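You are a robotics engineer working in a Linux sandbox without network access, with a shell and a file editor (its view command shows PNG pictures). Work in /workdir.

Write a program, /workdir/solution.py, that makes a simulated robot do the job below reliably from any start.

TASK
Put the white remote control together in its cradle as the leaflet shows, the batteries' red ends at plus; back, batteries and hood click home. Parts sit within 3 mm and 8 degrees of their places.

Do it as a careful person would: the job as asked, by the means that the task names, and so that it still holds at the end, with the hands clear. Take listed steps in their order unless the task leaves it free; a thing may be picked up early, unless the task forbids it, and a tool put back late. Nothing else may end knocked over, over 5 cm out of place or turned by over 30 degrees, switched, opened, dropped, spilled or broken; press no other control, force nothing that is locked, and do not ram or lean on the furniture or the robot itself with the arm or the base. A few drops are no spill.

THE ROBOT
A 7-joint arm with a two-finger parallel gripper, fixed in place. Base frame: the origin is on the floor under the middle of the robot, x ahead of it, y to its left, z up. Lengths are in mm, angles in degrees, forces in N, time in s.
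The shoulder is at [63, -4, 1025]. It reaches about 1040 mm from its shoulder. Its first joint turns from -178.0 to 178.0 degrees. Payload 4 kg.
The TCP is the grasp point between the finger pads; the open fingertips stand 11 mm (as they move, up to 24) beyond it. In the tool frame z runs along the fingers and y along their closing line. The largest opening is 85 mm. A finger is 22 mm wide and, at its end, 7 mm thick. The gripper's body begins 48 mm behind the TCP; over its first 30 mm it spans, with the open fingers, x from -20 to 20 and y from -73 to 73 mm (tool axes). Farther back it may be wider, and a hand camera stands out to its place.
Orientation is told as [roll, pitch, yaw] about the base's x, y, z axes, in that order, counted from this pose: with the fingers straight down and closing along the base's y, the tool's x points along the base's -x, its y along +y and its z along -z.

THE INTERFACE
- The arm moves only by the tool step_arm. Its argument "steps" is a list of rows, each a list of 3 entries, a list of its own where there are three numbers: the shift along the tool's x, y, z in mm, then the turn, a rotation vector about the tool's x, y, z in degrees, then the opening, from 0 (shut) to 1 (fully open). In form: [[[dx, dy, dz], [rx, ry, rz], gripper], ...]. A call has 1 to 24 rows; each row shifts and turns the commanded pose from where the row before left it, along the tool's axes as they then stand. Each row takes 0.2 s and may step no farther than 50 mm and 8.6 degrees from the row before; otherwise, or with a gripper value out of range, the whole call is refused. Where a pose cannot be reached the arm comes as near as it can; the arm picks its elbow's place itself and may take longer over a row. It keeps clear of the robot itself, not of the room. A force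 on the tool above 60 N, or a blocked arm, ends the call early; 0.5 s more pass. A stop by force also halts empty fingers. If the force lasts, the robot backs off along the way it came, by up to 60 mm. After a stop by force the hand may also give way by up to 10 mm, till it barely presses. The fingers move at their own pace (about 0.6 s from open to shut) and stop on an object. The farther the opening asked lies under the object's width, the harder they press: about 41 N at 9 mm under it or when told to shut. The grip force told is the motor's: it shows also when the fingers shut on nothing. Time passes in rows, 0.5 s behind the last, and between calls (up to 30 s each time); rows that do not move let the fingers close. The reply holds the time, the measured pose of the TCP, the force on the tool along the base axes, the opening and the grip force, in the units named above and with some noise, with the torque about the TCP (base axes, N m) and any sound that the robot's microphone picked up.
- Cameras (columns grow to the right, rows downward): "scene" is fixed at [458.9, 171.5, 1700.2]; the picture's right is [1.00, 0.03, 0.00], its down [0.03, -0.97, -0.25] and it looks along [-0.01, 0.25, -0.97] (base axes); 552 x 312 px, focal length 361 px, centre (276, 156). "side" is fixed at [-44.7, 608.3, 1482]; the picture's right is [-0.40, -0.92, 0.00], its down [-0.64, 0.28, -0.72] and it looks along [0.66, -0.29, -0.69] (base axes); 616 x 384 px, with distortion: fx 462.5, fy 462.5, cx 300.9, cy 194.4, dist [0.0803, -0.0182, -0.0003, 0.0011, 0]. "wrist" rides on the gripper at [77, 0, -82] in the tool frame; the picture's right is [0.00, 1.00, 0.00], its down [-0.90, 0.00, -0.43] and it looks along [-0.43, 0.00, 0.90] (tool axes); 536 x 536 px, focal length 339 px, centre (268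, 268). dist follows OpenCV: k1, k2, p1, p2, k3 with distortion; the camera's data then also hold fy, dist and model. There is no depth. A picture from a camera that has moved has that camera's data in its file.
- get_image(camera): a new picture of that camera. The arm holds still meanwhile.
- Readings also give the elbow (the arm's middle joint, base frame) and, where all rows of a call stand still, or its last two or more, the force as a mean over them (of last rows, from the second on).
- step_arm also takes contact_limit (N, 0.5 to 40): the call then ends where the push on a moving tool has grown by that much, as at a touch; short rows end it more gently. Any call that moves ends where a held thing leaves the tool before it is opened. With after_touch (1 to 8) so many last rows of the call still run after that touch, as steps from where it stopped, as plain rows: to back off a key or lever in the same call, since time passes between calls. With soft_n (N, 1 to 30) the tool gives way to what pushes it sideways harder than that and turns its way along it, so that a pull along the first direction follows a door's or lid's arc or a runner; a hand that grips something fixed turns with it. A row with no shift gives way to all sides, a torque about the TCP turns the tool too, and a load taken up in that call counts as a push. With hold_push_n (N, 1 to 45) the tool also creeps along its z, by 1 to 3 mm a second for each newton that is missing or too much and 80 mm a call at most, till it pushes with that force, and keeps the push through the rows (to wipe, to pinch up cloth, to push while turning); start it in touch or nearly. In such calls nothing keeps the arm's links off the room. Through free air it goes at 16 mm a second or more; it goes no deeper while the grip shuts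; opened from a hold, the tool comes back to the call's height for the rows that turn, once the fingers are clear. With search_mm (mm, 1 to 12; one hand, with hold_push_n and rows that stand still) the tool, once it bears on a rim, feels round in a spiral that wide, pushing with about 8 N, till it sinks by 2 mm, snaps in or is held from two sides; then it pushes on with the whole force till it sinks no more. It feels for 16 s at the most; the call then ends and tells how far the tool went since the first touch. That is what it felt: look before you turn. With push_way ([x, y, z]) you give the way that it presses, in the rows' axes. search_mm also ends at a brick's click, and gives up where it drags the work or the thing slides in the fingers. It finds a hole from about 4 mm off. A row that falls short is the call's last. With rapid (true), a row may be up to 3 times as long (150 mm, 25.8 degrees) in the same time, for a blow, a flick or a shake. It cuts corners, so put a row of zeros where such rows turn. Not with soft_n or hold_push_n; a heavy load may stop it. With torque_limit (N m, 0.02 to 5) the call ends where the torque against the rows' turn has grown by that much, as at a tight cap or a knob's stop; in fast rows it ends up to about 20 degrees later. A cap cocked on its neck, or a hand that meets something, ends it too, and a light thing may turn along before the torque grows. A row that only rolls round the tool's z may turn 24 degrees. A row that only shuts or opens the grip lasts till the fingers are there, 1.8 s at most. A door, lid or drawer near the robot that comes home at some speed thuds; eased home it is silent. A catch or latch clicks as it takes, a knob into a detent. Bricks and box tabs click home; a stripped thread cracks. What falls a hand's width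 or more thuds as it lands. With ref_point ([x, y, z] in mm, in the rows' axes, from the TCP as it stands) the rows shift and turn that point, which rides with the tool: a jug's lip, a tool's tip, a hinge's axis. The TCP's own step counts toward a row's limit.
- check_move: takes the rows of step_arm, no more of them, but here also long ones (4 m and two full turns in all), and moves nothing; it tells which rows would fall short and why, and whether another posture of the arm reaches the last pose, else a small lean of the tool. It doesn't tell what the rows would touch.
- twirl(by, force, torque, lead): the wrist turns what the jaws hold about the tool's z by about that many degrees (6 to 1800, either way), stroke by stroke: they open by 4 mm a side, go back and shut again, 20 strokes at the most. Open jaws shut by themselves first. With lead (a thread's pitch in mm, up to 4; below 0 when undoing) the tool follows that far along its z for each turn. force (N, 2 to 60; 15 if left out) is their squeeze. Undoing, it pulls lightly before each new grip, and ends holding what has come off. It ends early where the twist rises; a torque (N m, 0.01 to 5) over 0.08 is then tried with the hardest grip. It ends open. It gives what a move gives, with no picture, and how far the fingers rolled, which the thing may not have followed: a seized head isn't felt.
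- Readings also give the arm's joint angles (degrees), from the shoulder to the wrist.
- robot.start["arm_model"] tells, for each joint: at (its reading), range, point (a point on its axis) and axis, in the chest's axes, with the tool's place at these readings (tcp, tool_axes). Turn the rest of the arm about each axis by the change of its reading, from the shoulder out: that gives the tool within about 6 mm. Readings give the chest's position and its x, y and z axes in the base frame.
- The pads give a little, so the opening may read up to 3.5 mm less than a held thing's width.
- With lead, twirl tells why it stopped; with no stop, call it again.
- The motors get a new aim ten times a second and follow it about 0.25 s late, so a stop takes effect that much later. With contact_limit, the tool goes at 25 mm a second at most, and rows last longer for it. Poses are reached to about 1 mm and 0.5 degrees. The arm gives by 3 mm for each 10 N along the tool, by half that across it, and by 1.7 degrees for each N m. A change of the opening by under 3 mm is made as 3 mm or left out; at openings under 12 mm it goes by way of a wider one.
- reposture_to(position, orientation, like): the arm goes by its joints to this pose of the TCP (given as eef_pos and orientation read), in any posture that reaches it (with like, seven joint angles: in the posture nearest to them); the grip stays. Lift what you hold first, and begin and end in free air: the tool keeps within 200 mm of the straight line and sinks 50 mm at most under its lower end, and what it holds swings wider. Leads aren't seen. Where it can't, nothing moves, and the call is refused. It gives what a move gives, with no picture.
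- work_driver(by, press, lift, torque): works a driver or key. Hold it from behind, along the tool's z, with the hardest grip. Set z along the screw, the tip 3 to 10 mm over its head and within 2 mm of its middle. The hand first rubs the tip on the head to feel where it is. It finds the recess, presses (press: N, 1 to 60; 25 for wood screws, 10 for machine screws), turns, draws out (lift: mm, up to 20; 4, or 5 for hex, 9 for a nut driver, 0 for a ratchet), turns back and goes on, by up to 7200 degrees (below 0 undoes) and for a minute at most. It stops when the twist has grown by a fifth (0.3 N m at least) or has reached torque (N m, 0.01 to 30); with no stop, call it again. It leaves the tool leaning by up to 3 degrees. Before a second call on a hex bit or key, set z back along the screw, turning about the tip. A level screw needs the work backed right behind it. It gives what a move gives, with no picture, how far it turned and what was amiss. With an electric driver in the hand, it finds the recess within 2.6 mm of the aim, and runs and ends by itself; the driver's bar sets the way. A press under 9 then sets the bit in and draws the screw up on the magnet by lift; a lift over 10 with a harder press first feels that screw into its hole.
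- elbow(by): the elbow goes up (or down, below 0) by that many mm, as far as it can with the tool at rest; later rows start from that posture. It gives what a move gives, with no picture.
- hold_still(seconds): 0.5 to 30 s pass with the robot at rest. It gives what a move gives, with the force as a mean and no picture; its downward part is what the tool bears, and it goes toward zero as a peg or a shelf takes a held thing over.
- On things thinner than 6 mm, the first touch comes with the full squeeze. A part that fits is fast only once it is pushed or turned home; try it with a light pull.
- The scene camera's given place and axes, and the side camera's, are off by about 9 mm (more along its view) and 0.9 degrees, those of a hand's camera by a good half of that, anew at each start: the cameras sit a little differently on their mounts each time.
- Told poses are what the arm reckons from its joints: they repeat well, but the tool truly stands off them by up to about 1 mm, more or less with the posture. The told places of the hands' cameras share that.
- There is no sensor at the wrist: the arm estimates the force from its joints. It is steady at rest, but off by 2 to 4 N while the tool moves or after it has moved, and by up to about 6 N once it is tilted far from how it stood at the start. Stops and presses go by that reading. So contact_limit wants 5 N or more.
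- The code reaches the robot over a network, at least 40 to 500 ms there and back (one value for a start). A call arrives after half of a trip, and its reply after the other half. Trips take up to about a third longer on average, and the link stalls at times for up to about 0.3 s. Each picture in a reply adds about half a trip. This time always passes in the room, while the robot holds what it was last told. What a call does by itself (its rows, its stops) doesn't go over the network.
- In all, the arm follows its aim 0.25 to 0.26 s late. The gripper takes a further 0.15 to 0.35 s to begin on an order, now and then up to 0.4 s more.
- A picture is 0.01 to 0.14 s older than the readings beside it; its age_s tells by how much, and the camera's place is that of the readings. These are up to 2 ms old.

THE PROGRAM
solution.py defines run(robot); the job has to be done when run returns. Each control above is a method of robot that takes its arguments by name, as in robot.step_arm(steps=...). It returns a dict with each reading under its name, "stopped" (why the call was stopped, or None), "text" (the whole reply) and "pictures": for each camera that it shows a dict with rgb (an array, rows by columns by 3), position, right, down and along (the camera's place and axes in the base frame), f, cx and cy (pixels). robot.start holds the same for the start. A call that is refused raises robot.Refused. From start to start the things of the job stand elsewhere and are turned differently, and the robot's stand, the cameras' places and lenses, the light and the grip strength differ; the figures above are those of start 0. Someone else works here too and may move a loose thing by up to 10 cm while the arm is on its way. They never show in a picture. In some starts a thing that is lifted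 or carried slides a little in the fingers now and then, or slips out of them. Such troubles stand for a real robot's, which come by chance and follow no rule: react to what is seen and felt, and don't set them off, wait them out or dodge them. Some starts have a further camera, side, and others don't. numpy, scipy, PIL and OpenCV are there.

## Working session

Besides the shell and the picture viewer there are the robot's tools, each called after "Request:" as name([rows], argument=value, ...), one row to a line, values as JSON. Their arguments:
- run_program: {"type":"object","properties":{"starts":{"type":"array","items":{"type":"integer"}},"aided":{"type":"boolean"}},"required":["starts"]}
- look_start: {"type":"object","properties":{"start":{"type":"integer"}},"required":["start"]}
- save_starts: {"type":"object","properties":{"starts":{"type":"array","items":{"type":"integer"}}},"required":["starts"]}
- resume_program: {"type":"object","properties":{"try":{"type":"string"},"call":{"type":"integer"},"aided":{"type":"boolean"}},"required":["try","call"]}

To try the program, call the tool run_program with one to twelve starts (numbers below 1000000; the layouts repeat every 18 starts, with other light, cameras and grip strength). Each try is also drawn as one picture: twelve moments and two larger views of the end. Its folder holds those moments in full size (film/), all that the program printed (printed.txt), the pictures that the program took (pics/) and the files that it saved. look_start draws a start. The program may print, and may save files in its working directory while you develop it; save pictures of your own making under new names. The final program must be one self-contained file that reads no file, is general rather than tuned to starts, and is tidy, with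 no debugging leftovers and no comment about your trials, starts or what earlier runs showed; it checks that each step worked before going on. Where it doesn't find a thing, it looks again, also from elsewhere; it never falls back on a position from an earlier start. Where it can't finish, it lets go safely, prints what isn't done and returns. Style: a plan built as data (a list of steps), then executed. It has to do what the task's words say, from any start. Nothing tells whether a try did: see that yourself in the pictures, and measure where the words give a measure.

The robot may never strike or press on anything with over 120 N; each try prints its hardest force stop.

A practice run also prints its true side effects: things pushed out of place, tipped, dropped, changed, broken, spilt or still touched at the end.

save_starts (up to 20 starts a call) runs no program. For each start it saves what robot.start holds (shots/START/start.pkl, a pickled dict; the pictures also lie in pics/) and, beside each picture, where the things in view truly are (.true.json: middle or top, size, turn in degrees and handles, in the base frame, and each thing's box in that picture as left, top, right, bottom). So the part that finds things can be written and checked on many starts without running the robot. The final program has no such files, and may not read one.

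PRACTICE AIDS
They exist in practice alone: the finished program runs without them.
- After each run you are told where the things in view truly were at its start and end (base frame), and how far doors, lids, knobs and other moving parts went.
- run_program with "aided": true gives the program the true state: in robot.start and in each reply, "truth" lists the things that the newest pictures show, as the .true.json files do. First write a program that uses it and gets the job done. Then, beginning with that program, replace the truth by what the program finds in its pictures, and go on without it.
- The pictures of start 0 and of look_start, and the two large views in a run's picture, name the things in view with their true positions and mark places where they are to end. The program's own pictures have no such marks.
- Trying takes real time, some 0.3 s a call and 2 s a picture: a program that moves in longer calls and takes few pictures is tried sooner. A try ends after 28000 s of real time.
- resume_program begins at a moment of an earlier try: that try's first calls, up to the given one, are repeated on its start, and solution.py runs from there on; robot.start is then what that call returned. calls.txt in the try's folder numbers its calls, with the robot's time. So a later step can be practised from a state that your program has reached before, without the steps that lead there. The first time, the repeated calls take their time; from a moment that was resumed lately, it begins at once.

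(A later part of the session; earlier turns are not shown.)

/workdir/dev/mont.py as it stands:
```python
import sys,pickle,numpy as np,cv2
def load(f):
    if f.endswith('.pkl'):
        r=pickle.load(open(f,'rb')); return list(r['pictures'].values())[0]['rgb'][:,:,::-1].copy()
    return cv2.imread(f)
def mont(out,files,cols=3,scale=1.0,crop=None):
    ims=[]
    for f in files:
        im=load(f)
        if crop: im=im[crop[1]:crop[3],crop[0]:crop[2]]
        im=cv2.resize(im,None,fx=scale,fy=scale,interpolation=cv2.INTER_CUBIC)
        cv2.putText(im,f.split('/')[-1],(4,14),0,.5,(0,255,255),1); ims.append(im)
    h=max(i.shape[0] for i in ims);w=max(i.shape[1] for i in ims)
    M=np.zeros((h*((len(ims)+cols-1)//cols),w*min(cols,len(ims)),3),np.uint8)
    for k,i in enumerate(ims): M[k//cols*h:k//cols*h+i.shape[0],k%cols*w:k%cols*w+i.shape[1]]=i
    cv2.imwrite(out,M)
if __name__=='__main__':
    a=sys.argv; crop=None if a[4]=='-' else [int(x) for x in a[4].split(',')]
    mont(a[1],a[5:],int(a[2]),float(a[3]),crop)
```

View /tmp/m.png

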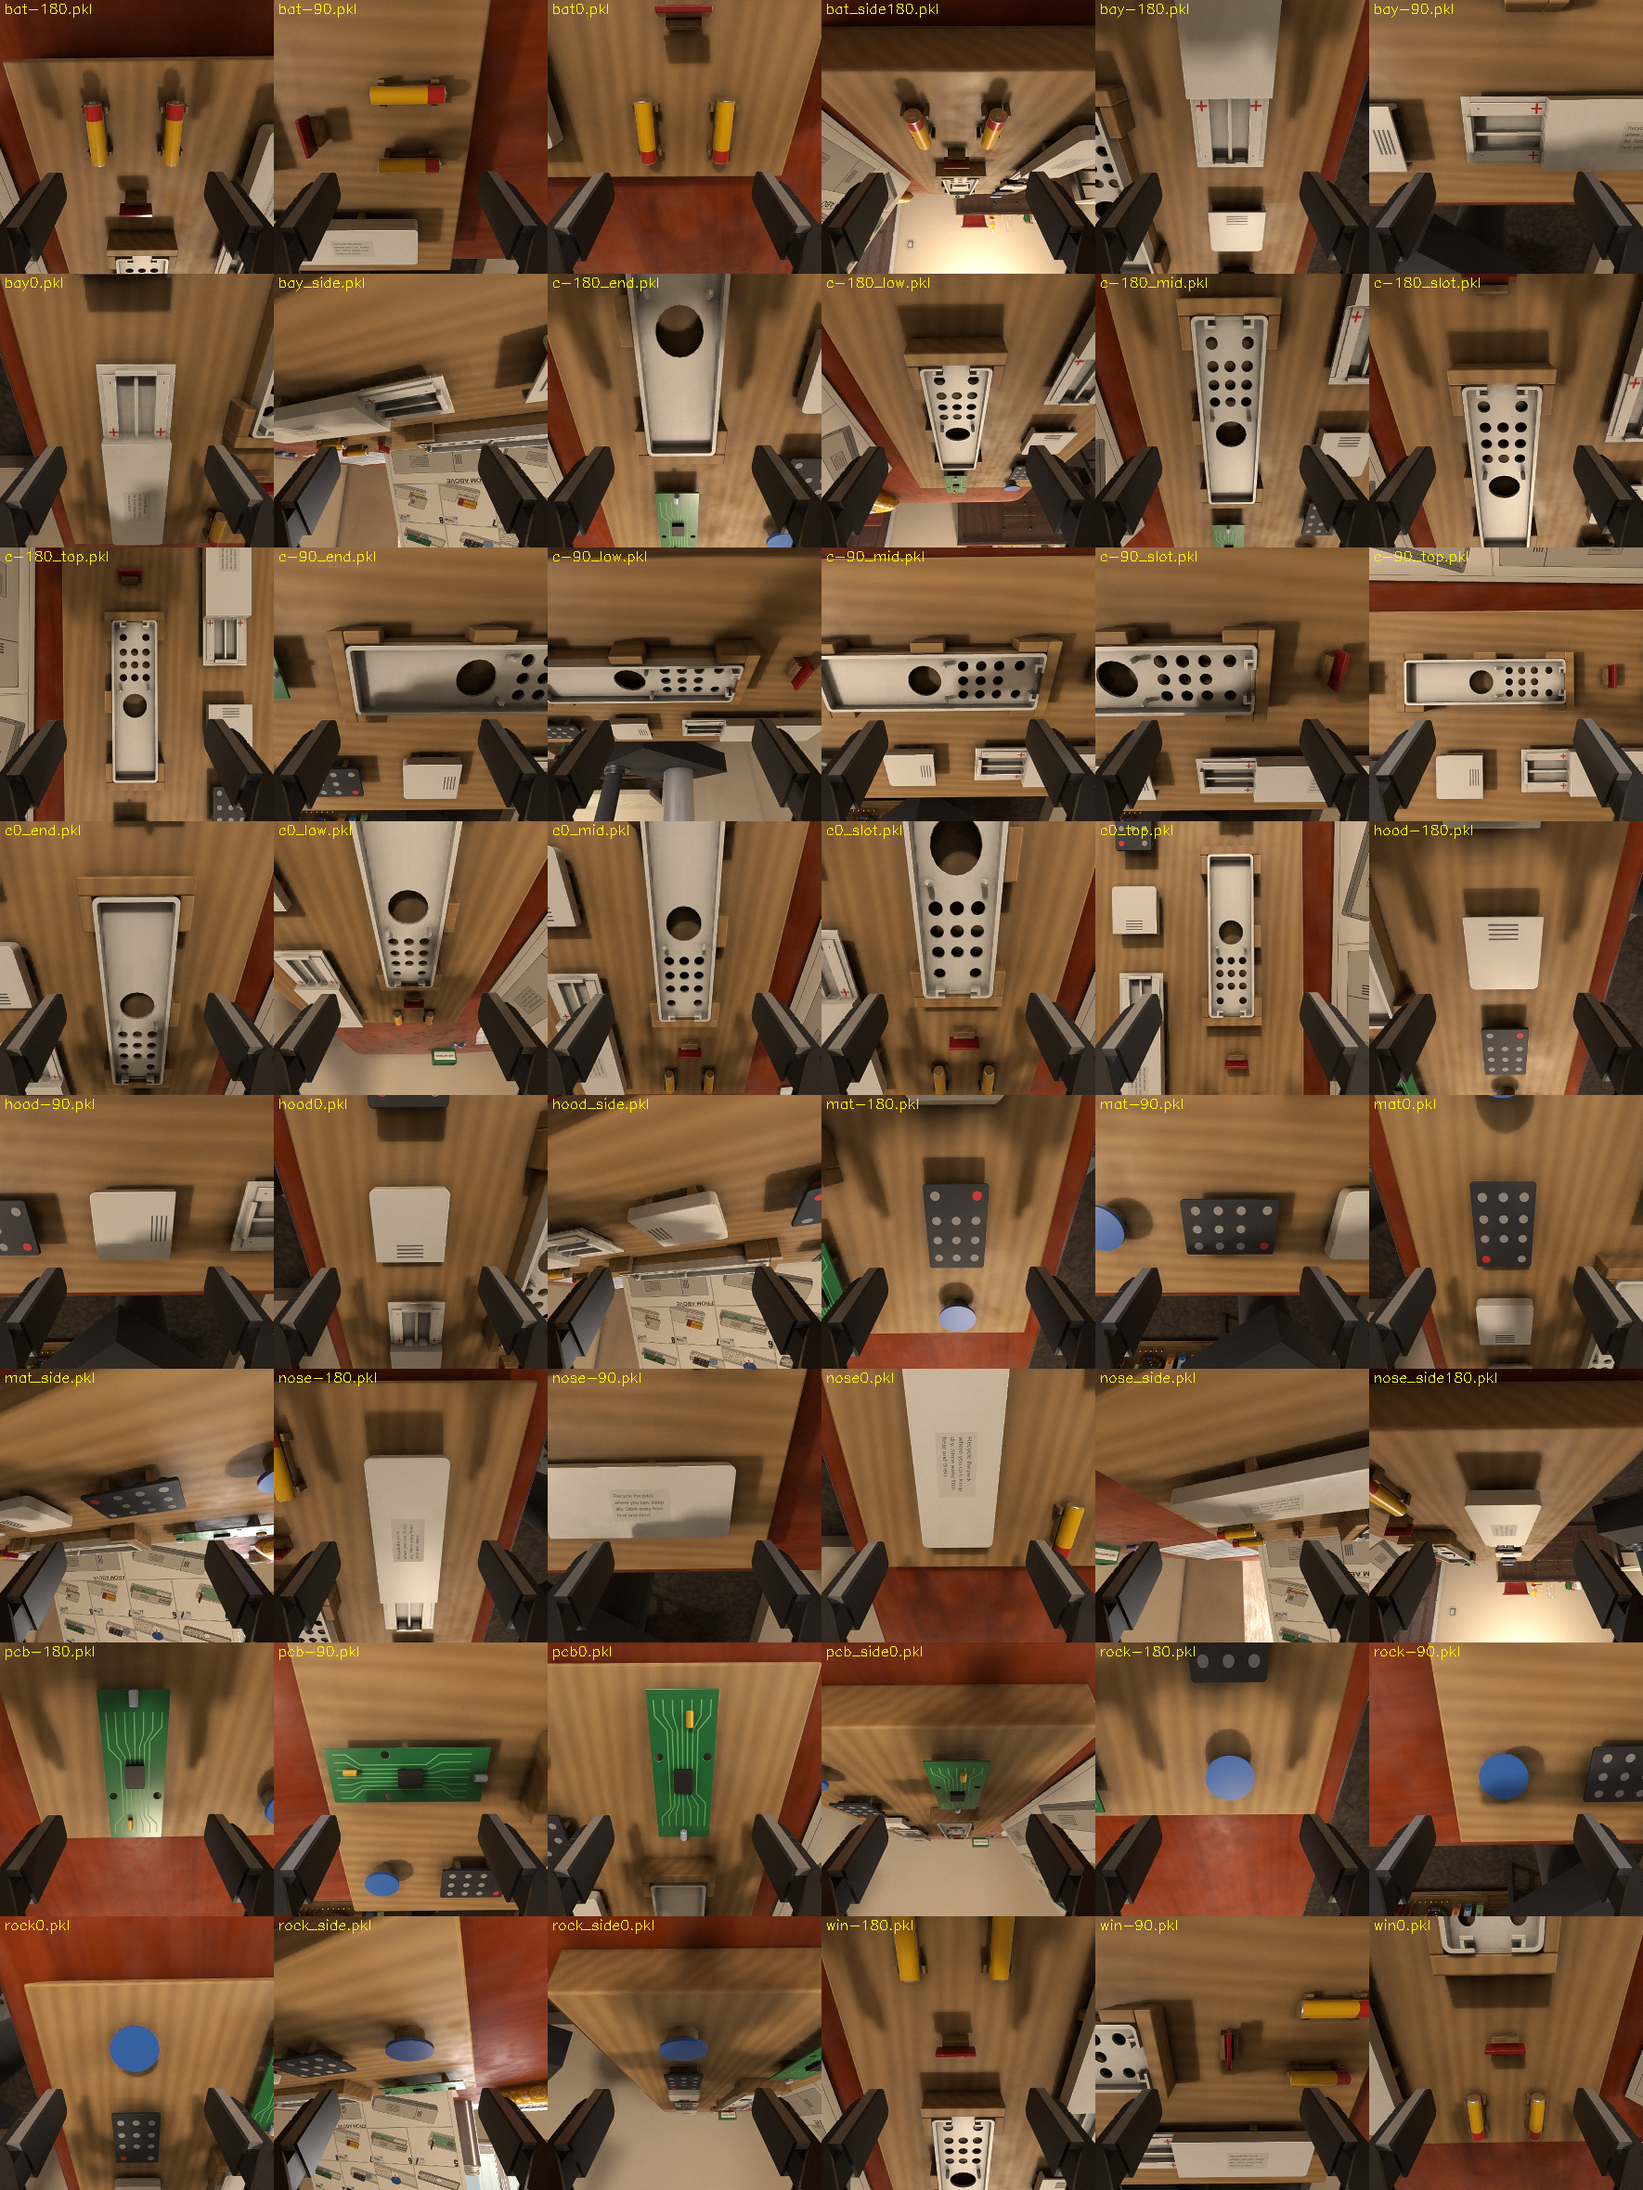

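```bash
cd /workdir && cat > /tmp/s.py <<'E'
import pickle,json,numpy as np,glob
np.set_printoptions(suppress=True,linewidth=200,precision=2)
for i in range(18):
    s=pickle.load(open(f'shots/{i}/start.pkl','rb'))
    t=[]
    for f in glob.glob(f'shots/{i}/pics/*.true.json'):
        a=json.load(open(f)); t+=a if isinstance(a,list) else a.get('things',a)
    b=[x for x in t if 'front' in x['name'] or 'mat' in x['name']]
    print(i,[(x['name'],x['foot_top_z']) for x in b[:1]],s['eef_pos'],s['joint angles'],[(k,p['f'],p.get('model')) for k,p in s['pictures'].items() if k!='side'])
print(s['arm_model'])
m=pickle.load(open('dev/cal4.pkl','rb')); print({k:round(float(v),2) for k,v in m[0].items()},m[1])
print({x['name']:x.get('size') for x in t})
E
python3 /tmp/s.py
```

```text
0 [('black key mat', [782.0, 788.0])] [367.6, 277.3, 1095.7] [34.8, 14.3, -9.4, 81.0, 2.3, 84.9, 135.9] [('scene', 361.4, None), ('wrist', 339.2, None)]
1 [('black key mat', [782.0, 788.0])] [417.0, 193.9, 1073.7] [3.3, 16.1, -33.7, 85.3, 8.9, 81.3, 142.8] [('scene', 405.6, None), ('wrist', 339.2, None)]
2 [('black key mat', [782.0, 788.0])] [467.1, 277.4, 1044.6] [24.4, 26.8, -16.1, 73.0, 7.2, 81.2, 140.0] [('scene', 428.6, None), ('wrist', 339.2, None)]
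3 [('black key mat', [782.0, 788.0])] [202.6, 317.5, 1099.9] [65.2, 4.8, -0.4, 91.5, 0.0, 83.6, 114.5] [('scene', 364.4, None), ('wrist', 339.2, None)]
4 [('black key mat', [782.0, 788.0])] [408.5, 211.6, 1113.8] [14.3, 14.3, -22.6, 78.7, 5.4, 88.0, 143.6] [('scene', 352.7, None), ('wrist', 339.2, None)]
5 [('black key mat', [782.0, 788.0])] [429.6, 220.1, 1083.4] [13.3, 18.1, -24.6, 79.6, 7.5, 83.9, 142.3] [('scene', 339.5, None), ('wrist', 339.2, None)]
6 [('black key mat', [782.0, 788.0])] [83.6, 366.9, 1081.3] [85.5, 7.8, -0.6, 91.5, 0.0, 80.7, 93.9] [('scene', 393.8, None), ('wrist', 339.2, None)]
7 [('black key mat', [782.0, 788.0])] [440.2, 59.1, 1088.5] [-42.9, 30.5, -84.7, 86.0, 30.4, 90.7, 139.5] [('scene', 360.8, None), ('wrist', 339.2, None)]
8 [('black key mat', [782.0, 788.0])] [181.9, 422.8, 1061.2] [73.9, 18.1, 0.1, 81.8, 0.1, 80.2, 106.3] [('scene', 387.9, None), ('wrist', 339.2, None)]
9 [('black key mat', [782.0, 788.0])] [67.8, 369.9, 1092.6] [88.2, 7.9, -0.5, 89.3, 0.1, 82.7, 91.3] [('scene', 377.2, None), ('wrist', 339.2, None)]
10 [('black key mat', [782.0, 788.0])] [33.9, 374.7, 1099.1] [92.7, 8.6, -1.3, 87.3, 0.2, 84.0, 86.1] [('scene', 398.4, None), ('wrist', 339.2, None)]
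11 [('black key mat', [782.0, 788.0])] [262.9, 335.6, 1052.1] [56.2, 11.9, -3.2, 91.9, 0.8, 76.1, 120.4] [('scene', 313.4, None), ('wrist', 339.2, None)]
12 [('black key mat', [782.0, 788.0])] [350.1, 266.6, 1097.2] [36.2, 11.5, -7.8, 84.3, 1.6, 84.4, 136.0] [('scene', 324.1, None), ('wrist', 339.2, None)]
13 [('black key mat', [782.0, 788.0])] [48.2, 373.3, 1079.1] [91.6, 8.7, 0.0, 90.9, 0.0, 80.4, 88.4] [('scene', 309.7, None), ('wrist', 339.2, None)]
14 [('black key mat', [782.0, 788.0])] [80.9, 368.1, 1101.1] [85.0, 7.6, -1.8, 88.2, 0.2, 84.1, 93.2] [('scene', 368.4, None), ('wrist', 339.2, None)]
15 [('black key mat', [782.0, 788.0])] [434.1, 72.3, 1062.5] [-38.8, 23.6, -71.6, 90.7, 22.4, 82.0, 145.5] [('scene', 394.0, None), ('wrist', 339.2, None)]
16 [('black key mat', [782.0, 788.0])] [439.6, 155.2, 1052.4] [-12.4, 20.6, -48.8, 87.5, 15.7, 79.0, 142.4] [('scene', 342.9, None), ('wrist', 339.2, None)]
17 [('black key mat', [782.0, 788.0])] [486.6, 197.3, 1041.8] [1.4, 27.2, -37.8, 77.8, 16.4, 80.6, 141.1] [('scene', 310.9, None), ('wrist', 339.2, None)]
{'at': [1.35, 27.15, -37.83, 77.76, 16.45, 80.57, 141.08], 'range': [[-175.0, 175.0], [-126.0, 126.0], [-175.0, 175.0], [2.0, 145.0], [-175.0, 175.0], [-117.0, 117.0], [-175.0, 175.0]], 'point': [[60.0, 0.0, -128.4], [60.1, -5.4, 0.0], [156.3, -9.5, 187.2], [248.7, -2.3, 376.2], [405.4, 131.4, 343.9], [486.7, 197.0, 326.5], [486.6, 197.3, 159.1]], 'axis': [[0.0, 0.0, 1.0], [-0.0236, 0.9997, 0.0], [-0.4563, -0.0108, -0.8898], [-0.5643, 0.7767, 0.2799], [-0.7692, -0.6178, 0.1636], [-0.6261, 0.7797, 0.0006], [0.0002, -0.0006, 1.0]], 'slides': [False, False, False, False, False, False, False], 'tcp': [486.6, 197.3, 17.0], 'tool_axes': [[-1.0, 0.0027, 0.0002], [0.0027, 1.0, 0.0006], [-0.0002, 0.0006, -1.0]]}
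{'x': -0.63, 'y': 0.46, 'yaw': 0.02, 'z': 8.1, 'h0': 25.97, 'h1': 39.98, 'h2': 54.02, 'h3': 70.05, 'hv': 12.51, 'hr': 4.07, 'bx': -5.03, 'br': 13.24, 'L': 86.1, 'W': 24.09, 'zr': 15.09, 'mx': -125.45, 'my': -104.79, 'myaw': 0.02, 'mz': 8.89, 'd0': -21.05, 'd1': -7.04, 'd2': 6.96, 'd3': 22.97, 'dv': 12.51, 'dr': 2.84, 'mL': 29.78, 'mW': 19.37, 'rx': -210.55, 'ry': -104.87, 'rr': 15.98, 'rz': 8.85, 'px': -185.69, 'py': 5.19, 'pyaw': 0.01, 'pz': 7.91, 'pL': 51.0, 'pW': 19.4, 'phx': -13.66, 'phv': 15.09, 'phr': 2.67, 'hx': -30.63, 'hy': -104.49, 'hyaw': 0.04, 'hz': 8.75, 'hL': 25.59, 'hW': 23.93, 's0': 11.49, 's1': 21.61, 'sw': 9.52, 'kx': 124.49, 'ky': -99.37, 'kyaw': 0.0, 'k1': -32.83, 'kL': 86.24, 'kW': 24.01, 'kz': 14.63, 'kW2': 24.14, 'kz2': 5.39, 'plx': -39.92, 'ply': 16.62, 'plz': 7.14, 'plw': 0.65} [ 0.68  1.82 11.09  0.03 -0.03  0.45 -0.03]
{'round blue rocker': [32.0, 32.0, 7.0], 'black key mat': [60.0, 39.0, 7.0], 'green circuit board': [103.0, 39.0, 6.0], 'red window': [3.0, 26.0, 12.0], 'back shell': [172.0, 48.0, 14.0], 'yellow battery': [44.0, 10.0, 10.0], 'white battery hood': [52.0, 48.0, 8.0], 'front shell': [172.0, 48.0, 10.0], 'thick cradle board': [500.0, 260.0, 53.0], 'battery': [44.0, 10.0, 10.0]}
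```

```bash
cd /workdir && r=runs/011_start4; python3 dev/mont.py /tmp/m.png 4 0.75 - $r/rocker_held.pkl $r/rocker_done.pkl $r/mat_held.pkl $r/mat_over.pkl $r/mat_done.pkl $r/circuit_held.pkl $r/circuit_over.pkl $r/circuit_done.pkl $r/window_held.pkl $r/window_over.pkl $r/window_done.pkl $r/back_held.pkl $r/back_over.pkl $r/back_low.pkl $r/back_done.pkl
```

```text
(no output)
```

View /tmp/m.png

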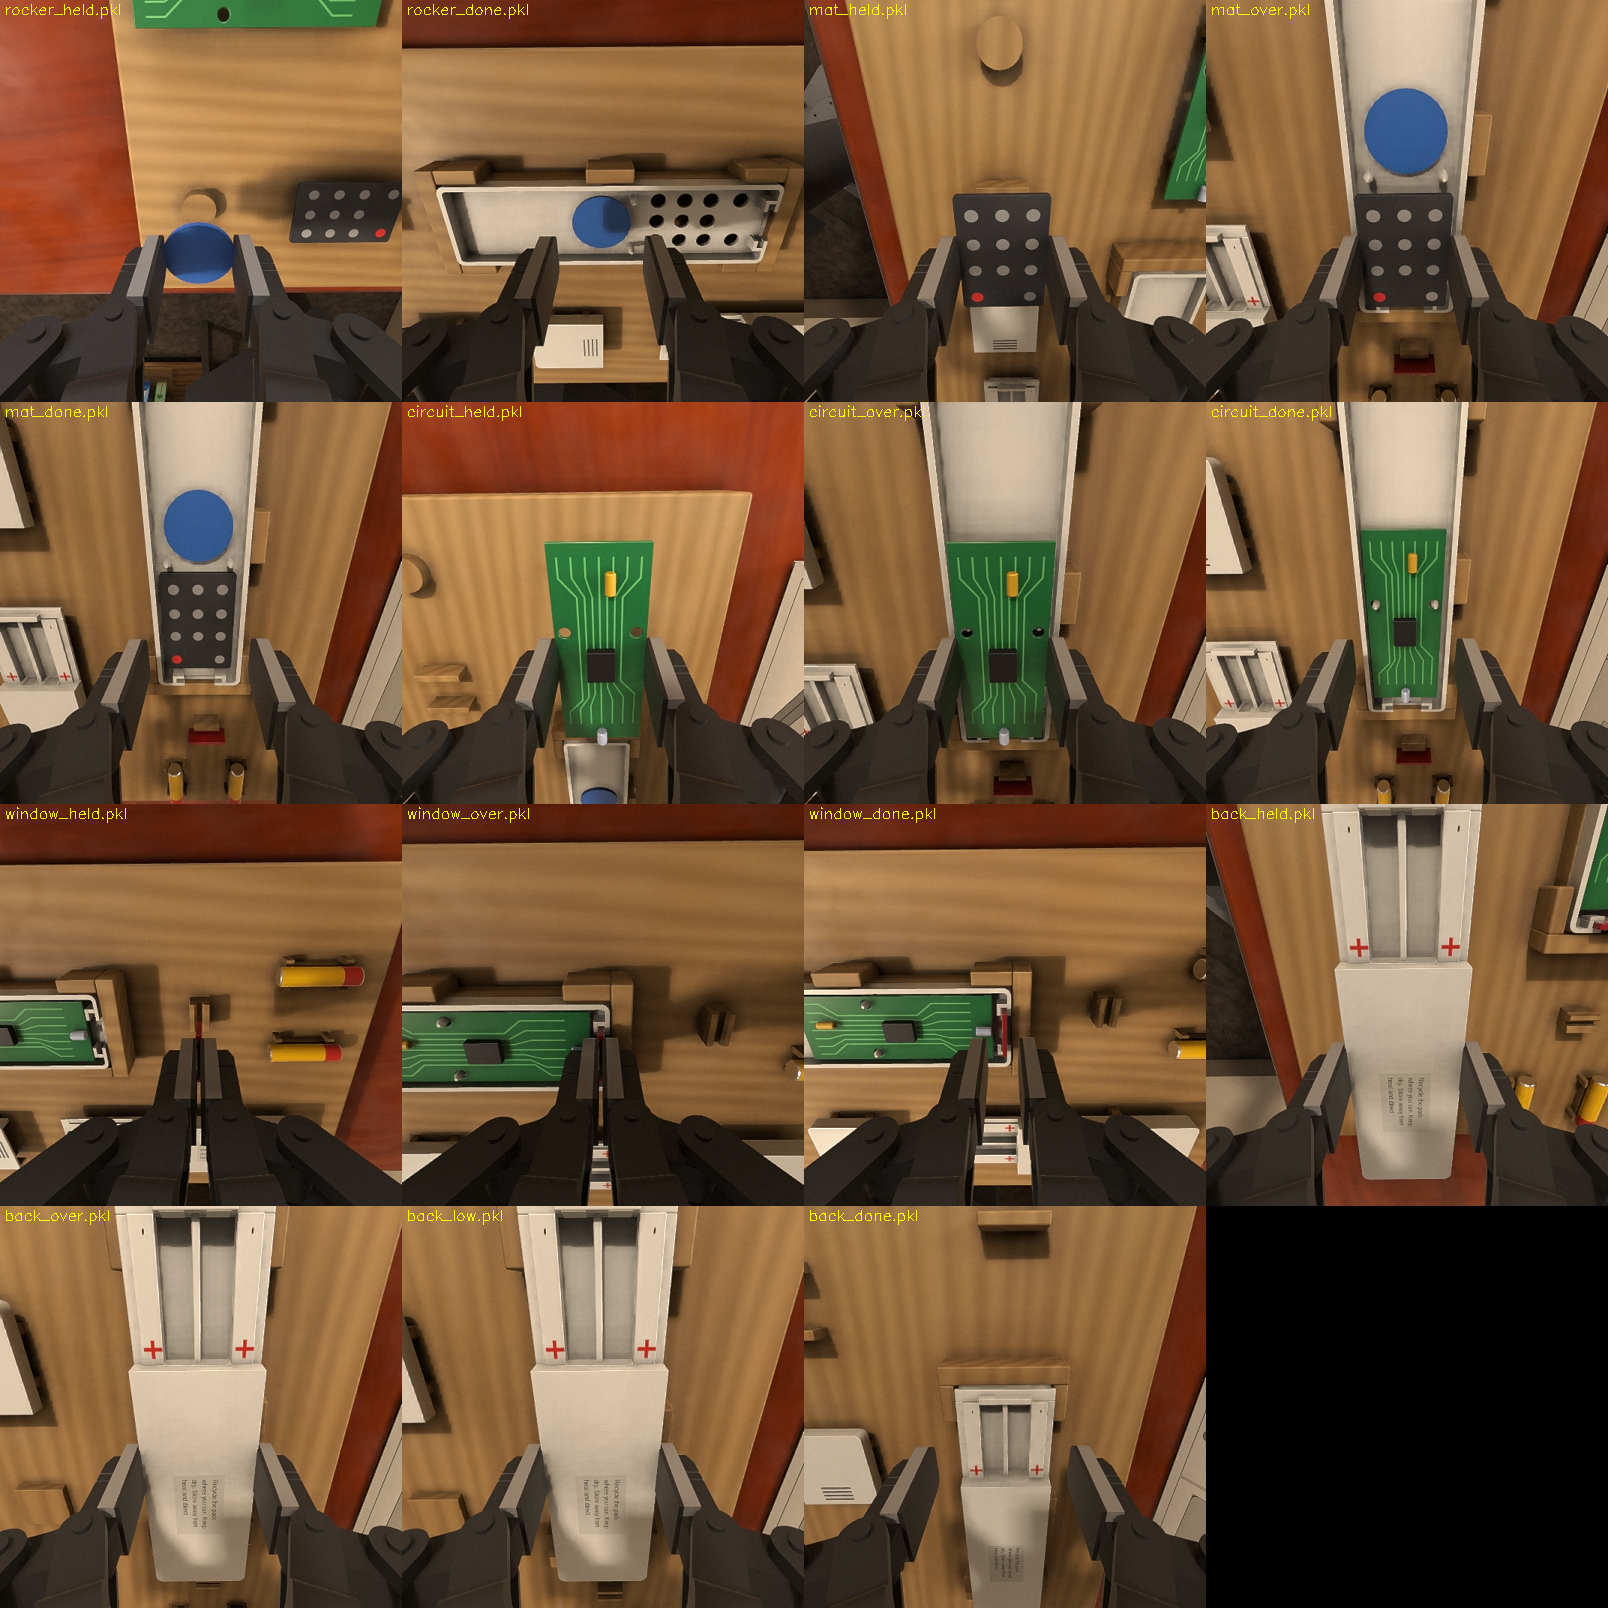

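```bash
cd /workdir && cat > /tmp/s.py <<'E'
import pickle,json,numpy as np,cv2
np.set_printoptions(suppress=True,linewidth=200,precision=2)
O=json.load(open('dev/origins.json'))
c=.70711
ims=[]
for i in range(18):
    s=pickle.load(open(f'shots/{i}/start.pkl','rb'))
    for cam in ('scene','wrist'):
        p=s['pictures'][cam]
        U,V=np.meshgrid(np.arange(-330,330,2.),np.arange(160,-240,-2.))
        P=np.stack([O[str(i)][0]+c*(U+V),O[str(i)][1]+c*(V-U),U*0+778],-1)-p['position']
        z=P@p['along']; x=(P@p['right']/z*p['f']+p['cx']).astype(np.float32); y=(P@p['down']/z*p['f']+p['cy']).astype(np.float32)
        im=cv2.remap(p['rgb'],x,y,1); ims.append(im[:,:,::-1])
        def col(u0,u1,v0,v1):
            q=im[(U>u0)&(U<u1)&(V>v0)&(V<v1)].astype(float); q=q[q.sum(1)>0]
            if not len(q): return None
            m=np.median(q,0); return np.r_[m[1],np.log(m[0]/m[1]),np.log(m[2]/m[1])]
        print(i,cam,'wood',col(-200,200,-65,-45),'table',col(-320,-280,-100,50),'white',col(130,190,-110,-90))
M=np.vstack([np.hstack(ims[r*6:r*6+6]) for r in range(6)]); cv2.imwrite('/tmp/m.png',M)
E
python3 /tmp/s.py
```

```text
0 scene wood [103.     0.29  -0.48] table [61.    0.86 -0.61] white [168.     0.06  -0.13]
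0 wrist wood [115.     0.35  -0.57] table None white [196.     0.12  -0.17]
1 scene wood [91.    0.34 -0.5 ] table [54.    0.92 -0.73] white [145.     0.1   -0.16]
1 wrist wood [124.     0.33  -0.52] table None white [203.     0.1   -0.14]
2 scene wood [105.     0.3   -0.46] table [67.    0.84 -0.52] white [166.     0.1   -0.12]
2 wrist wood [85.    0.34 -0.49] table None white [149.     0.09  -0.1 ]
3 scene wood [104.     0.36  -0.52] table [64.    0.87 -0.55] white [169.     0.12  -0.15]
3 wrist wood [123.     0.34  -0.55] table None white [205.     0.11  -0.16]
4 scene wood [82.    0.38 -0.58] table [50.    0.93 -0.65] white [144.     0.14  -0.18]
4 wrist wood [112.     0.32  -0.51] table None white [181.     0.09  -0.16]
5 scene wood [94.    0.33 -0.55] table [54.    0.94 -0.81] white [172.     0.09  -0.16]
5 wrist wood [100.     0.31  -0.56] table None white [185.     0.09  -0.18]
6 scene wood [96.    0.33 -0.52] table [147.     0.07  -0.11] white [168.     0.1   -0.15]
6 wrist wood [130.     0.29  -0.54] table [77.    0.84 -0.52] white [223.     0.05  -0.14]
7 scene wood [100.     0.34  -0.51] table [62.    0.89 -0.63] white [181.     0.1   -0.14]
7 wrist wood [110.     0.32  -0.5 ] table None white [203.     0.09  -0.13]
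8 scene wood [91.    0.32 -0.47] table [55.    0.86 -0.54] white [158.     0.08  -0.11]
8 wrist wood [104.     0.33  -0.53] table [58.    0.91 -0.66] white [186.     0.09  -0.13]
9 scene wood [90.    0.29 -0.44] table [56.    0.84 -0.56] white [160.     0.05  -0.09]
9 wrist wood [112.     0.32  -0.48] table [63.    0.91 -0.62] white [196.     0.09  -0.09]
10 scene wood [95.    0.36 -0.48] table [60.    0.84 -0.48] white [168.     0.12  -0.11]
10 wrist wood [141.     0.3   -0.53] table [82.    0.89 -0.58] white [247.     0.03  -0.12]
11 scene wood [64.    0.33 -0.55] table [35.    0.97 -0.72] white [118.     0.08  -0.12]
11 wrist wood [136.     0.31  -0.54] table None white [221.     0.08  -0.15]
12 scene wood [113.     0.34  -0.52] table [69.    0.87 -0.6 ] white [196.     0.12  -0.16]
12 wrist wood [108.     0.35  -0.55] table [72.    0.82 -0.54] white [187.     0.11  -0.16]
13 scene wood [96.    0.29 -0.47] table [55.    0.87 -0.61] white [174.     0.06  -0.09]
13 wrist wood [133.     0.3   -0.52] table None white [230.     0.07  -0.11]
14 scene wood [113.     0.32  -0.52] table [65.5   0.9  -0.66] white [195.     0.1   -0.14]
14 wrist wood [149.     0.3   -0.55] table [96.    0.81 -0.49] white [254.    0.   -0.1]
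15 scene wood [100.     0.32  -0.49] table [64.    0.83 -0.58] white [174.     0.09  -0.15]
15 wrist wood [114.     0.33  -0.53] table None white [189.     0.11  -0.17]
16 scene wood [93.    0.41 -0.58] table [56.    1.   -0.85] white [165.     0.17  -0.21]
16 wrist wood [108.     0.34  -0.54] table None white [199.     0.11  -0.16]
17 scene wood [89.    0.39 -0.58] table [49.    1.03 -0.85] white [155.     0.14  -0.18]
17 wrist wood [106.     0.33  -0.5 ] table None white [185.     0.11  -0.16]
```

View /tmp/m.png

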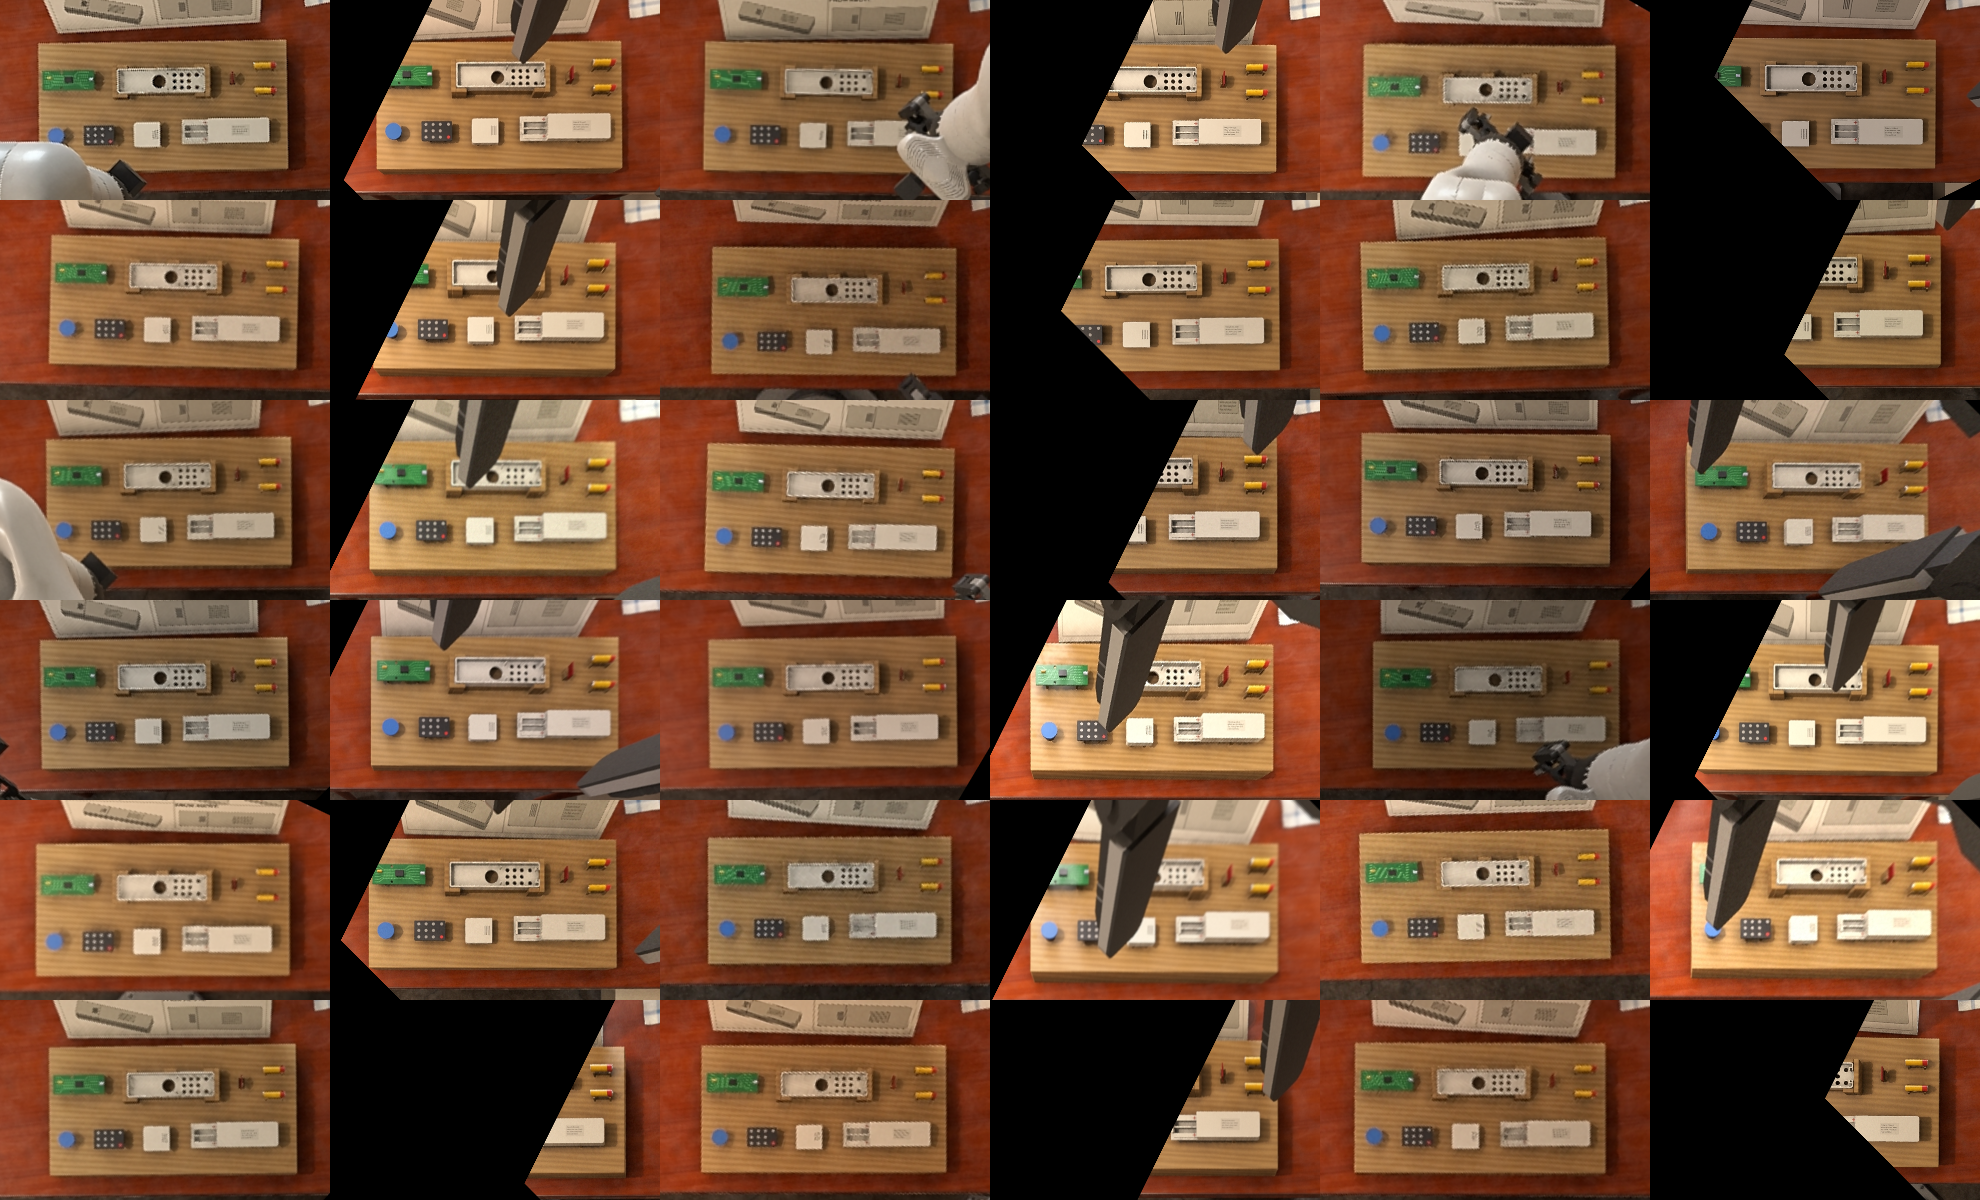

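```bash
cd /workdir && cat > /tmp/s.py <<'E'
import json,numpy as np
from scipy.spatial.transform import Rotation as Rot
O=json.load(open('dev/origins.json')); c=.70711; S=np.array([60,0,1025.])
def d(i,u,v,z,yaw,pitch,roll=0):
    R=Rot.from_euler('xyz',[roll,pitch,yaw-45],degrees=True).as_matrix()
    tip=np.array([O[str(i)][0]+c*(u+v),O[str(i)][1]+c*(v-u),774+z]); return np.linalg.norm(tip+R[:,2]*(309.5+22)-S)
for i in range(18):
    out=[]
    for nm,pts in dict(pcb=[(-185,5,10),(-185,5,32),(26,0,32)],pcb20=[(-165,5,10),(-165,5,32),(46,0,32)],bat=[(205,30,7),(205,30,42),(-58,7,42)],hood=[(-30,-105,8),(-60,0,42)],back=[(125,-100,13),(0,0,40)]).items():
        for p in sorted(range(-45,46),key=abs):
            if max(d(i,*q,0,p) for q in pts)<=725: break
        out.append(f'{nm}:{p}({max(d(i,*q,0,0) for q in pts):.0f})')
    for nm,pts in dict(rock=[(-210,-105,11),(-5,0,35)],win=[(140,5,16),(82,0,42)]).items(): out.append(f'{nm}:({max(d(i,*q,-90,0) for q in pts):.0f})')
    print(i,*out)
E
python3 /tmp/s.py
```

```text
0 pcb:0(705) pcb20:0(701) bat:-17(750) hood:0(684) back:0(684) rock:(683) win:(705)
1 pcb:0(624) pcb20:0(618) bat:0(641) hood:0(591) back:0(586) rock:(585) win:(597)
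2 pcb:0(562) pcb20:0(557) bat:0(612) hood:0(538) back:0(537) rock:(536) win:(562)
3 pcb:13(752) pcb20:10(744) bat:0(718) hood:0(707) back:0(694) rock:(694) win:(685)
4 pcb:0(578) pcb20:0(571) bat:0(595) hood:0(543) back:0(537) rock:(536) win:(549)
5 pcb:0(708) pcb20:0(699) bat:0(669) hood:0(660) back:0(646) rock:(646) win:(636)
6 pcb:0(688) pcb20:0(678) bat:0(636) hood:0(630) back:0(610) rock:(611) win:(592)
7 pcb:0(609) pcb20:0(604) bat:0(657) hood:0(586) back:0(586) rock:(585) win:(609)
8 pcb:0(657) pcb20:0(652) bat:0(703) hood:0(635) back:0(635) rock:(634) win:(657)
9 pcb:0(621) pcb20:0(611) bat:0(573) hood:0(567) back:0(550) rock:(550) win:(538)
10 pcb:3(731) pcb20:0(721) bat:0(682) hood:0(676) back:0(657) rock:(658) win:(641)
11 pcb:0(708) pcb20:0(699) bat:0(669) hood:0(660) back:0(646) rock:(646) win:(636)
12 pcb:0(609) pcb20:0(604) bat:0(657) hood:0(586) back:0(586) rock:(585) win:(609)
13 pcb:21(774) pcb20:18(765) bat:2(728) hood:0(722) back:0(705) rock:(705) win:(690)
14 pcb:0(717) pcb20:0(712) bat:-9(736) hood:0(688) back:0(684) rock:(683) win:(694)
15 pcb:0(664) pcb20:0(655) bat:0(621) hood:0(613) back:0(598) rock:(598) win:(587)
16 pcb:5(734) pcb20:1(727) bat:-1(725) hood:0(696) back:0(687) rock:(687) win:(688)
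17 pcb:0(621) pcb20:0(611) bat:0(573) hood:0(567) back:0(550) rock:(550) win:(538)
```

```bash
mkdir -p /workdir/src && cd /workdir && cat > src/a_head.py <<'E'
"""Puts the remote control together in its cradle.

The wrist camera finds each part by its colours and measures it by its edges: on its stand,
in the fingers and in its seat. Lengths are in mm, angles in degrees, forces in N, and poses
are 4 x 4 matrices in the base frame.
"""
from dataclasses import dataclass, field
from functools import cached_property

import cv2
import numpy as np
from numpy.linalg import inv, norm
from scipy.ndimage import map_coordinates
from scipy.spatial.transform import Rotation


class Trouble(Exception):
    """A step did not work."""


class Slipped(Trouble):
    """The held part left the fingers."""


# ---------------------------------------------------------------- poses

def frame(x=0.0, y=0.0, z=0.0, yaw=0.0, pitch=0.0, roll=0.0):
    pose = np.eye(4)
    pose[:3, :3] = Rotation.from_euler("xyz", [roll, pitch, yaw], degrees=True).as_matrix()
    pose[:3, 3] = x, y, z
    return pose


def numbers(pose):
    """The arguments of frame() that give this pose."""
    return np.r_[pose[:3, 3], Rotation.from_matrix(pose[:3, :3]).as_euler("xyz", degrees=True)[::-1]]


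def rotation_vector(pose):
    return Rotation.from_matrix(pose[:3, :3]).as_rotvec(degrees=True)


def apply(pose, points):
    return np.asarray(points, float) @ pose[:3, :3].T + pose[:3, 3]


def raised(pose, by):
    return frame(z=by) @ pose


def bearing(point):
    return np.degrees(np.arctan2(point[1], point[0]))

E
cat > src/c_arm.py <<'E'

# ---------------------------------------------------------------- the arm

DOWN = np.diag([-1.0, 1.0, -1.0, 1.0])
OPEN = 85.0
TOUCH = 6.0


def tip_length(gap):
    """How far the fingertips stand beyond the TCP at this opening."""
    return float(np.interp(gap, [0, 10, 20, 32, 39, 48, 60, 72, 85],
                           [23.7, 23.8, 23.6, 22.8, 22.2, 21.0, 18.7, 15.5, 10.9]))


class Arm:
    """Moves the tool to poses; keeps the commanded pose, to which the rows add, as `aim`."""

    def __init__(self, robot):
        self.robot = robot
        self.read(robot.start)
        self.aim, self.opening = self.pose.copy(), min(self.gap, OPEN)
        model = robot.start["arm_model"]
        joints = np.array(model["point"])
        self.shoulder = np.add(robot.start["chest position"], [*joints[0, :2], joints[1, 2]])
        self.reach = norm(joints[3] - joints[1]) + norm(joints[5] - joints[3]) - 10
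        self.hand = norm(joints[5] - model["tcp"])

    def read(self, reply):
        self.pose = frame(*reply["eef_pos"], *reply["orientation"][::-1]) @ DOWN
        self.force = np.array(reply["force"], float)
        self.gap, self.stopped, self.text = reply["finger_gap"], reply["stopped"], reply["text"]

    def wrist_turn(self, pose):
        """The last joint's angle from its stop, roughly."""
        return (numbers(pose @ DOWN)[3] - bearing(pose[:3, 3] - self.shoulder)) % 360

    def reaches(self, pose):
        stretch = norm(apply(pose, [0, 0, -self.hand]) - self.shoulder)
        return 250 < stretch < self.reach and 20 < self.wrist_turn(pose) < 340

    def way(self, goal, stride):
        """Poses from the aim to the goal, turning the way that keeps the wrist off its stop."""
        start, end = numbers(self.aim @ DOWN), numbers(goal @ DOWN)
        swing = bearing(end - np.r_[self.shoulder, 0, 0, 0]) - bearing(start - np.r_[self.shoulder, 0, 0, 0])
        end[3] = start[3] + self.wrist_turn(goal) - self.wrist_turn(self.aim) + (swing + 180) % 360 - 180
        count = int(np.ceil(max(norm((end - start)[:3]) / stride, np.abs(end - start)[3:].sum() / 8.4, 1)))
        return [frame(*(start + (end - start) * k / count)) @ DOWN for k in range(1, count + 1)]

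    def move(self, *goals, stride=40.0, pressing=False, **options):
        """Goes through the goals in turn; tells whether it got to the last one unstopped."""
        rows = []
        for goal in goals:
            for pose in self.way(goal, stride):
                step = inv(self.aim) @ pose
                rows.append([step[:3, 3].tolist(), rotation_vector(step).tolist(), self.opening / OPEN])
                self.aim = pose
        for first in range(0, len(rows), 24):
            self.read(self.robot.step_arm(steps=rows[first:first + 24], **options))
            if self.stopped:
                break
        if self.stopped and "as much as was asked" in self.stopped:
            self.aim[2, 3] = self.pose[2, 3]
        elif self.stopped or "out of reach" in self.text:
            self.aim = self.pose.copy()
            if "left the tool" in self.text:
                raise Slipped("the part slipped out of the fingers")
            raise Trouble("the arm did not get there: " + (self.stopped or "out of reach"))
        elif not pressing and abs(self.force[2]) < TOUCH:
            error = numbers(inv(self.aim) @ self.pose)
            self.aim = self.aim @ frame(*error * [0.3, 0.3, 0.3, 0.1, 0.1, 0.1])
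        return not self.stopped

    def travel(self, goal, height, stride=40.0):
        """Rises until the TCP is at this height, crosses over and comes down to the goal."""
        if self.aim[2, 3] < height - 1:
            self.move(raised(self.aim, height - self.aim[2, 3]), stride=stride)
        over = raised(goal, max(0.0, height - goal[2, 3]))
        self.move(over, stride=stride)
        if over[2, 3] > goal[2, 3]:
            self.move(goal, stride=stride)

    def land(self, goal, probes, within):
        """Comes down on the goal again and again until the probes (tool frame) are that near."""
        twist = np.eye(4)
        for attempt in range(14):
            self.move(raised(goal, 2.0) @ twist, goal, stride=10)
            miss = apply(self.pose, probes) - apply(goal, probes)
            if np.abs(miss * [1, 1, 0.6]).max() < within + 0.015 * attempt:
                return
            turn = numbers(inv(self.pose) @ goal)[3:]
            twist = frame(0, 0, 0, *np.where(np.abs(turn) > 0.15, 0.9 * np.sign(turn), 0))

    def lower(self, by):
        """Feels its way down by that much at most; tells whether it touched."""
        return not self.move(raised(self.aim, -by), stride=1.2, contact_limit=TOUCH)

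    def grip(self, opening):
        self.opening = float(np.clip(opening, 0, OPEN))
        self.read(self.robot.step_arm(steps=[[[0, 0, 0], [0, 0, 0], self.opening / OPEN]]))

    def tip(self):
        return apply(self.pose, [0, 0, tip_length(self.gap)])

E
cat > dev/collect.py <<'E'
import pickle,json
MOUNT=np.array([[0,-.9033,-.429,77],[1,0,0,0],[0,-.429,.9033,-82],[0,0,0,1.]])
def viewpoint(spot,yaw,pitch=0,roll=0,dist=150,row=-8):
    T=frame(0,0,0,yaw,pitch,roll)@DOWN; cam=T@MOUNT
    ray=cam[:3,:3]@[0,np.sin(np.radians(row)),np.cos(np.radians(row))]
    T[:3,3]=spot-dist*ray-cam[:3,3]; return T
def run(robot):
    arm=Arm(robot)
    sh=[t for t in robot.start['truth'] if 'front shell' in t['name']]
    if sh: S=frame(*sh[0]['centre'][:2],774,-45)
    else:
        t=[t for t in robot.start['truth'] if 'mat' in t['name']][0]; S=frame(*t['centre'][:2],774,-45)@frame(125,105)
    def shot(name,uvz,yaw,pitch=0,roll=0,dist=150,row=-8):
        for dp,dr in sorted(((a,b) for a in range(-30,31,5) for b in range(-30,31,5)),key=lambda x:np.hypot(*x)):
            T=viewpoint(apply(S,uvz),yaw-45,pitch+dp,roll+dr,dist,row)
            if arm.reaches(T) and T[2,3]>774+55: break
        arm.travel(T,774+70)
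        r=dict(robot.get_image(camera='wrist')); r.update(tool=arm.pose,gap=arm.gap,S=S); pickle.dump(r,open(name+'.pkl','wb'))
        print(name,dp,dr,np.round(numbers(inv(T)@arm.pose),2),arm.force)
    shot('survey',(0,-45,10),-90,15,0,350,-10)
    shot('c0',(25,0,14),-90,10,0,220)
    shot('c1',(25,0,14),-180,0,0,170)
    shot('c2',(25,0,14),-90,0,0,150)
    shot('c3',(25,0,14),0,22,0,160)
    shot('c4',(25,0,14),0,-12,0,175)
    shot('c5',(25,0,14),0,0,0,150)
    for nm,p,yaws in (('pcb',(-185,5,13),(0,-90)),('rock',(-210,-105,14),(-90,0)),('mat',(-125,-105,14),(0,-90)),('hood',(-30,-105,14),(-90,0)),('back',(125,-100,20),(0,-90)),('bat',(205,5,11),(-90,0)),('win',(140,5,20),(0,-90))):
        for y in yaws: shot(f'{nm}{y}',p,y,dist=170 if nm in('back',) else 140)
    arm.opening=0
    for uv in ((0,-52),(-150,-52),(160,-45)):
        T=S@frame(*uv,0)@DOWN@frame(z=-tip_length(0))
        arm.travel(raised(T,6),774+70); t=arm.lower(12); print('touch',uv,t,np.round(apply(inv(S),arm.tip()),2),arm.force)
    arm.move(raised(arm.aim,50))
E
cat src/a_head.py src/c_arm.py dev/collect.py > solution.py
```

```text
(no output)
```

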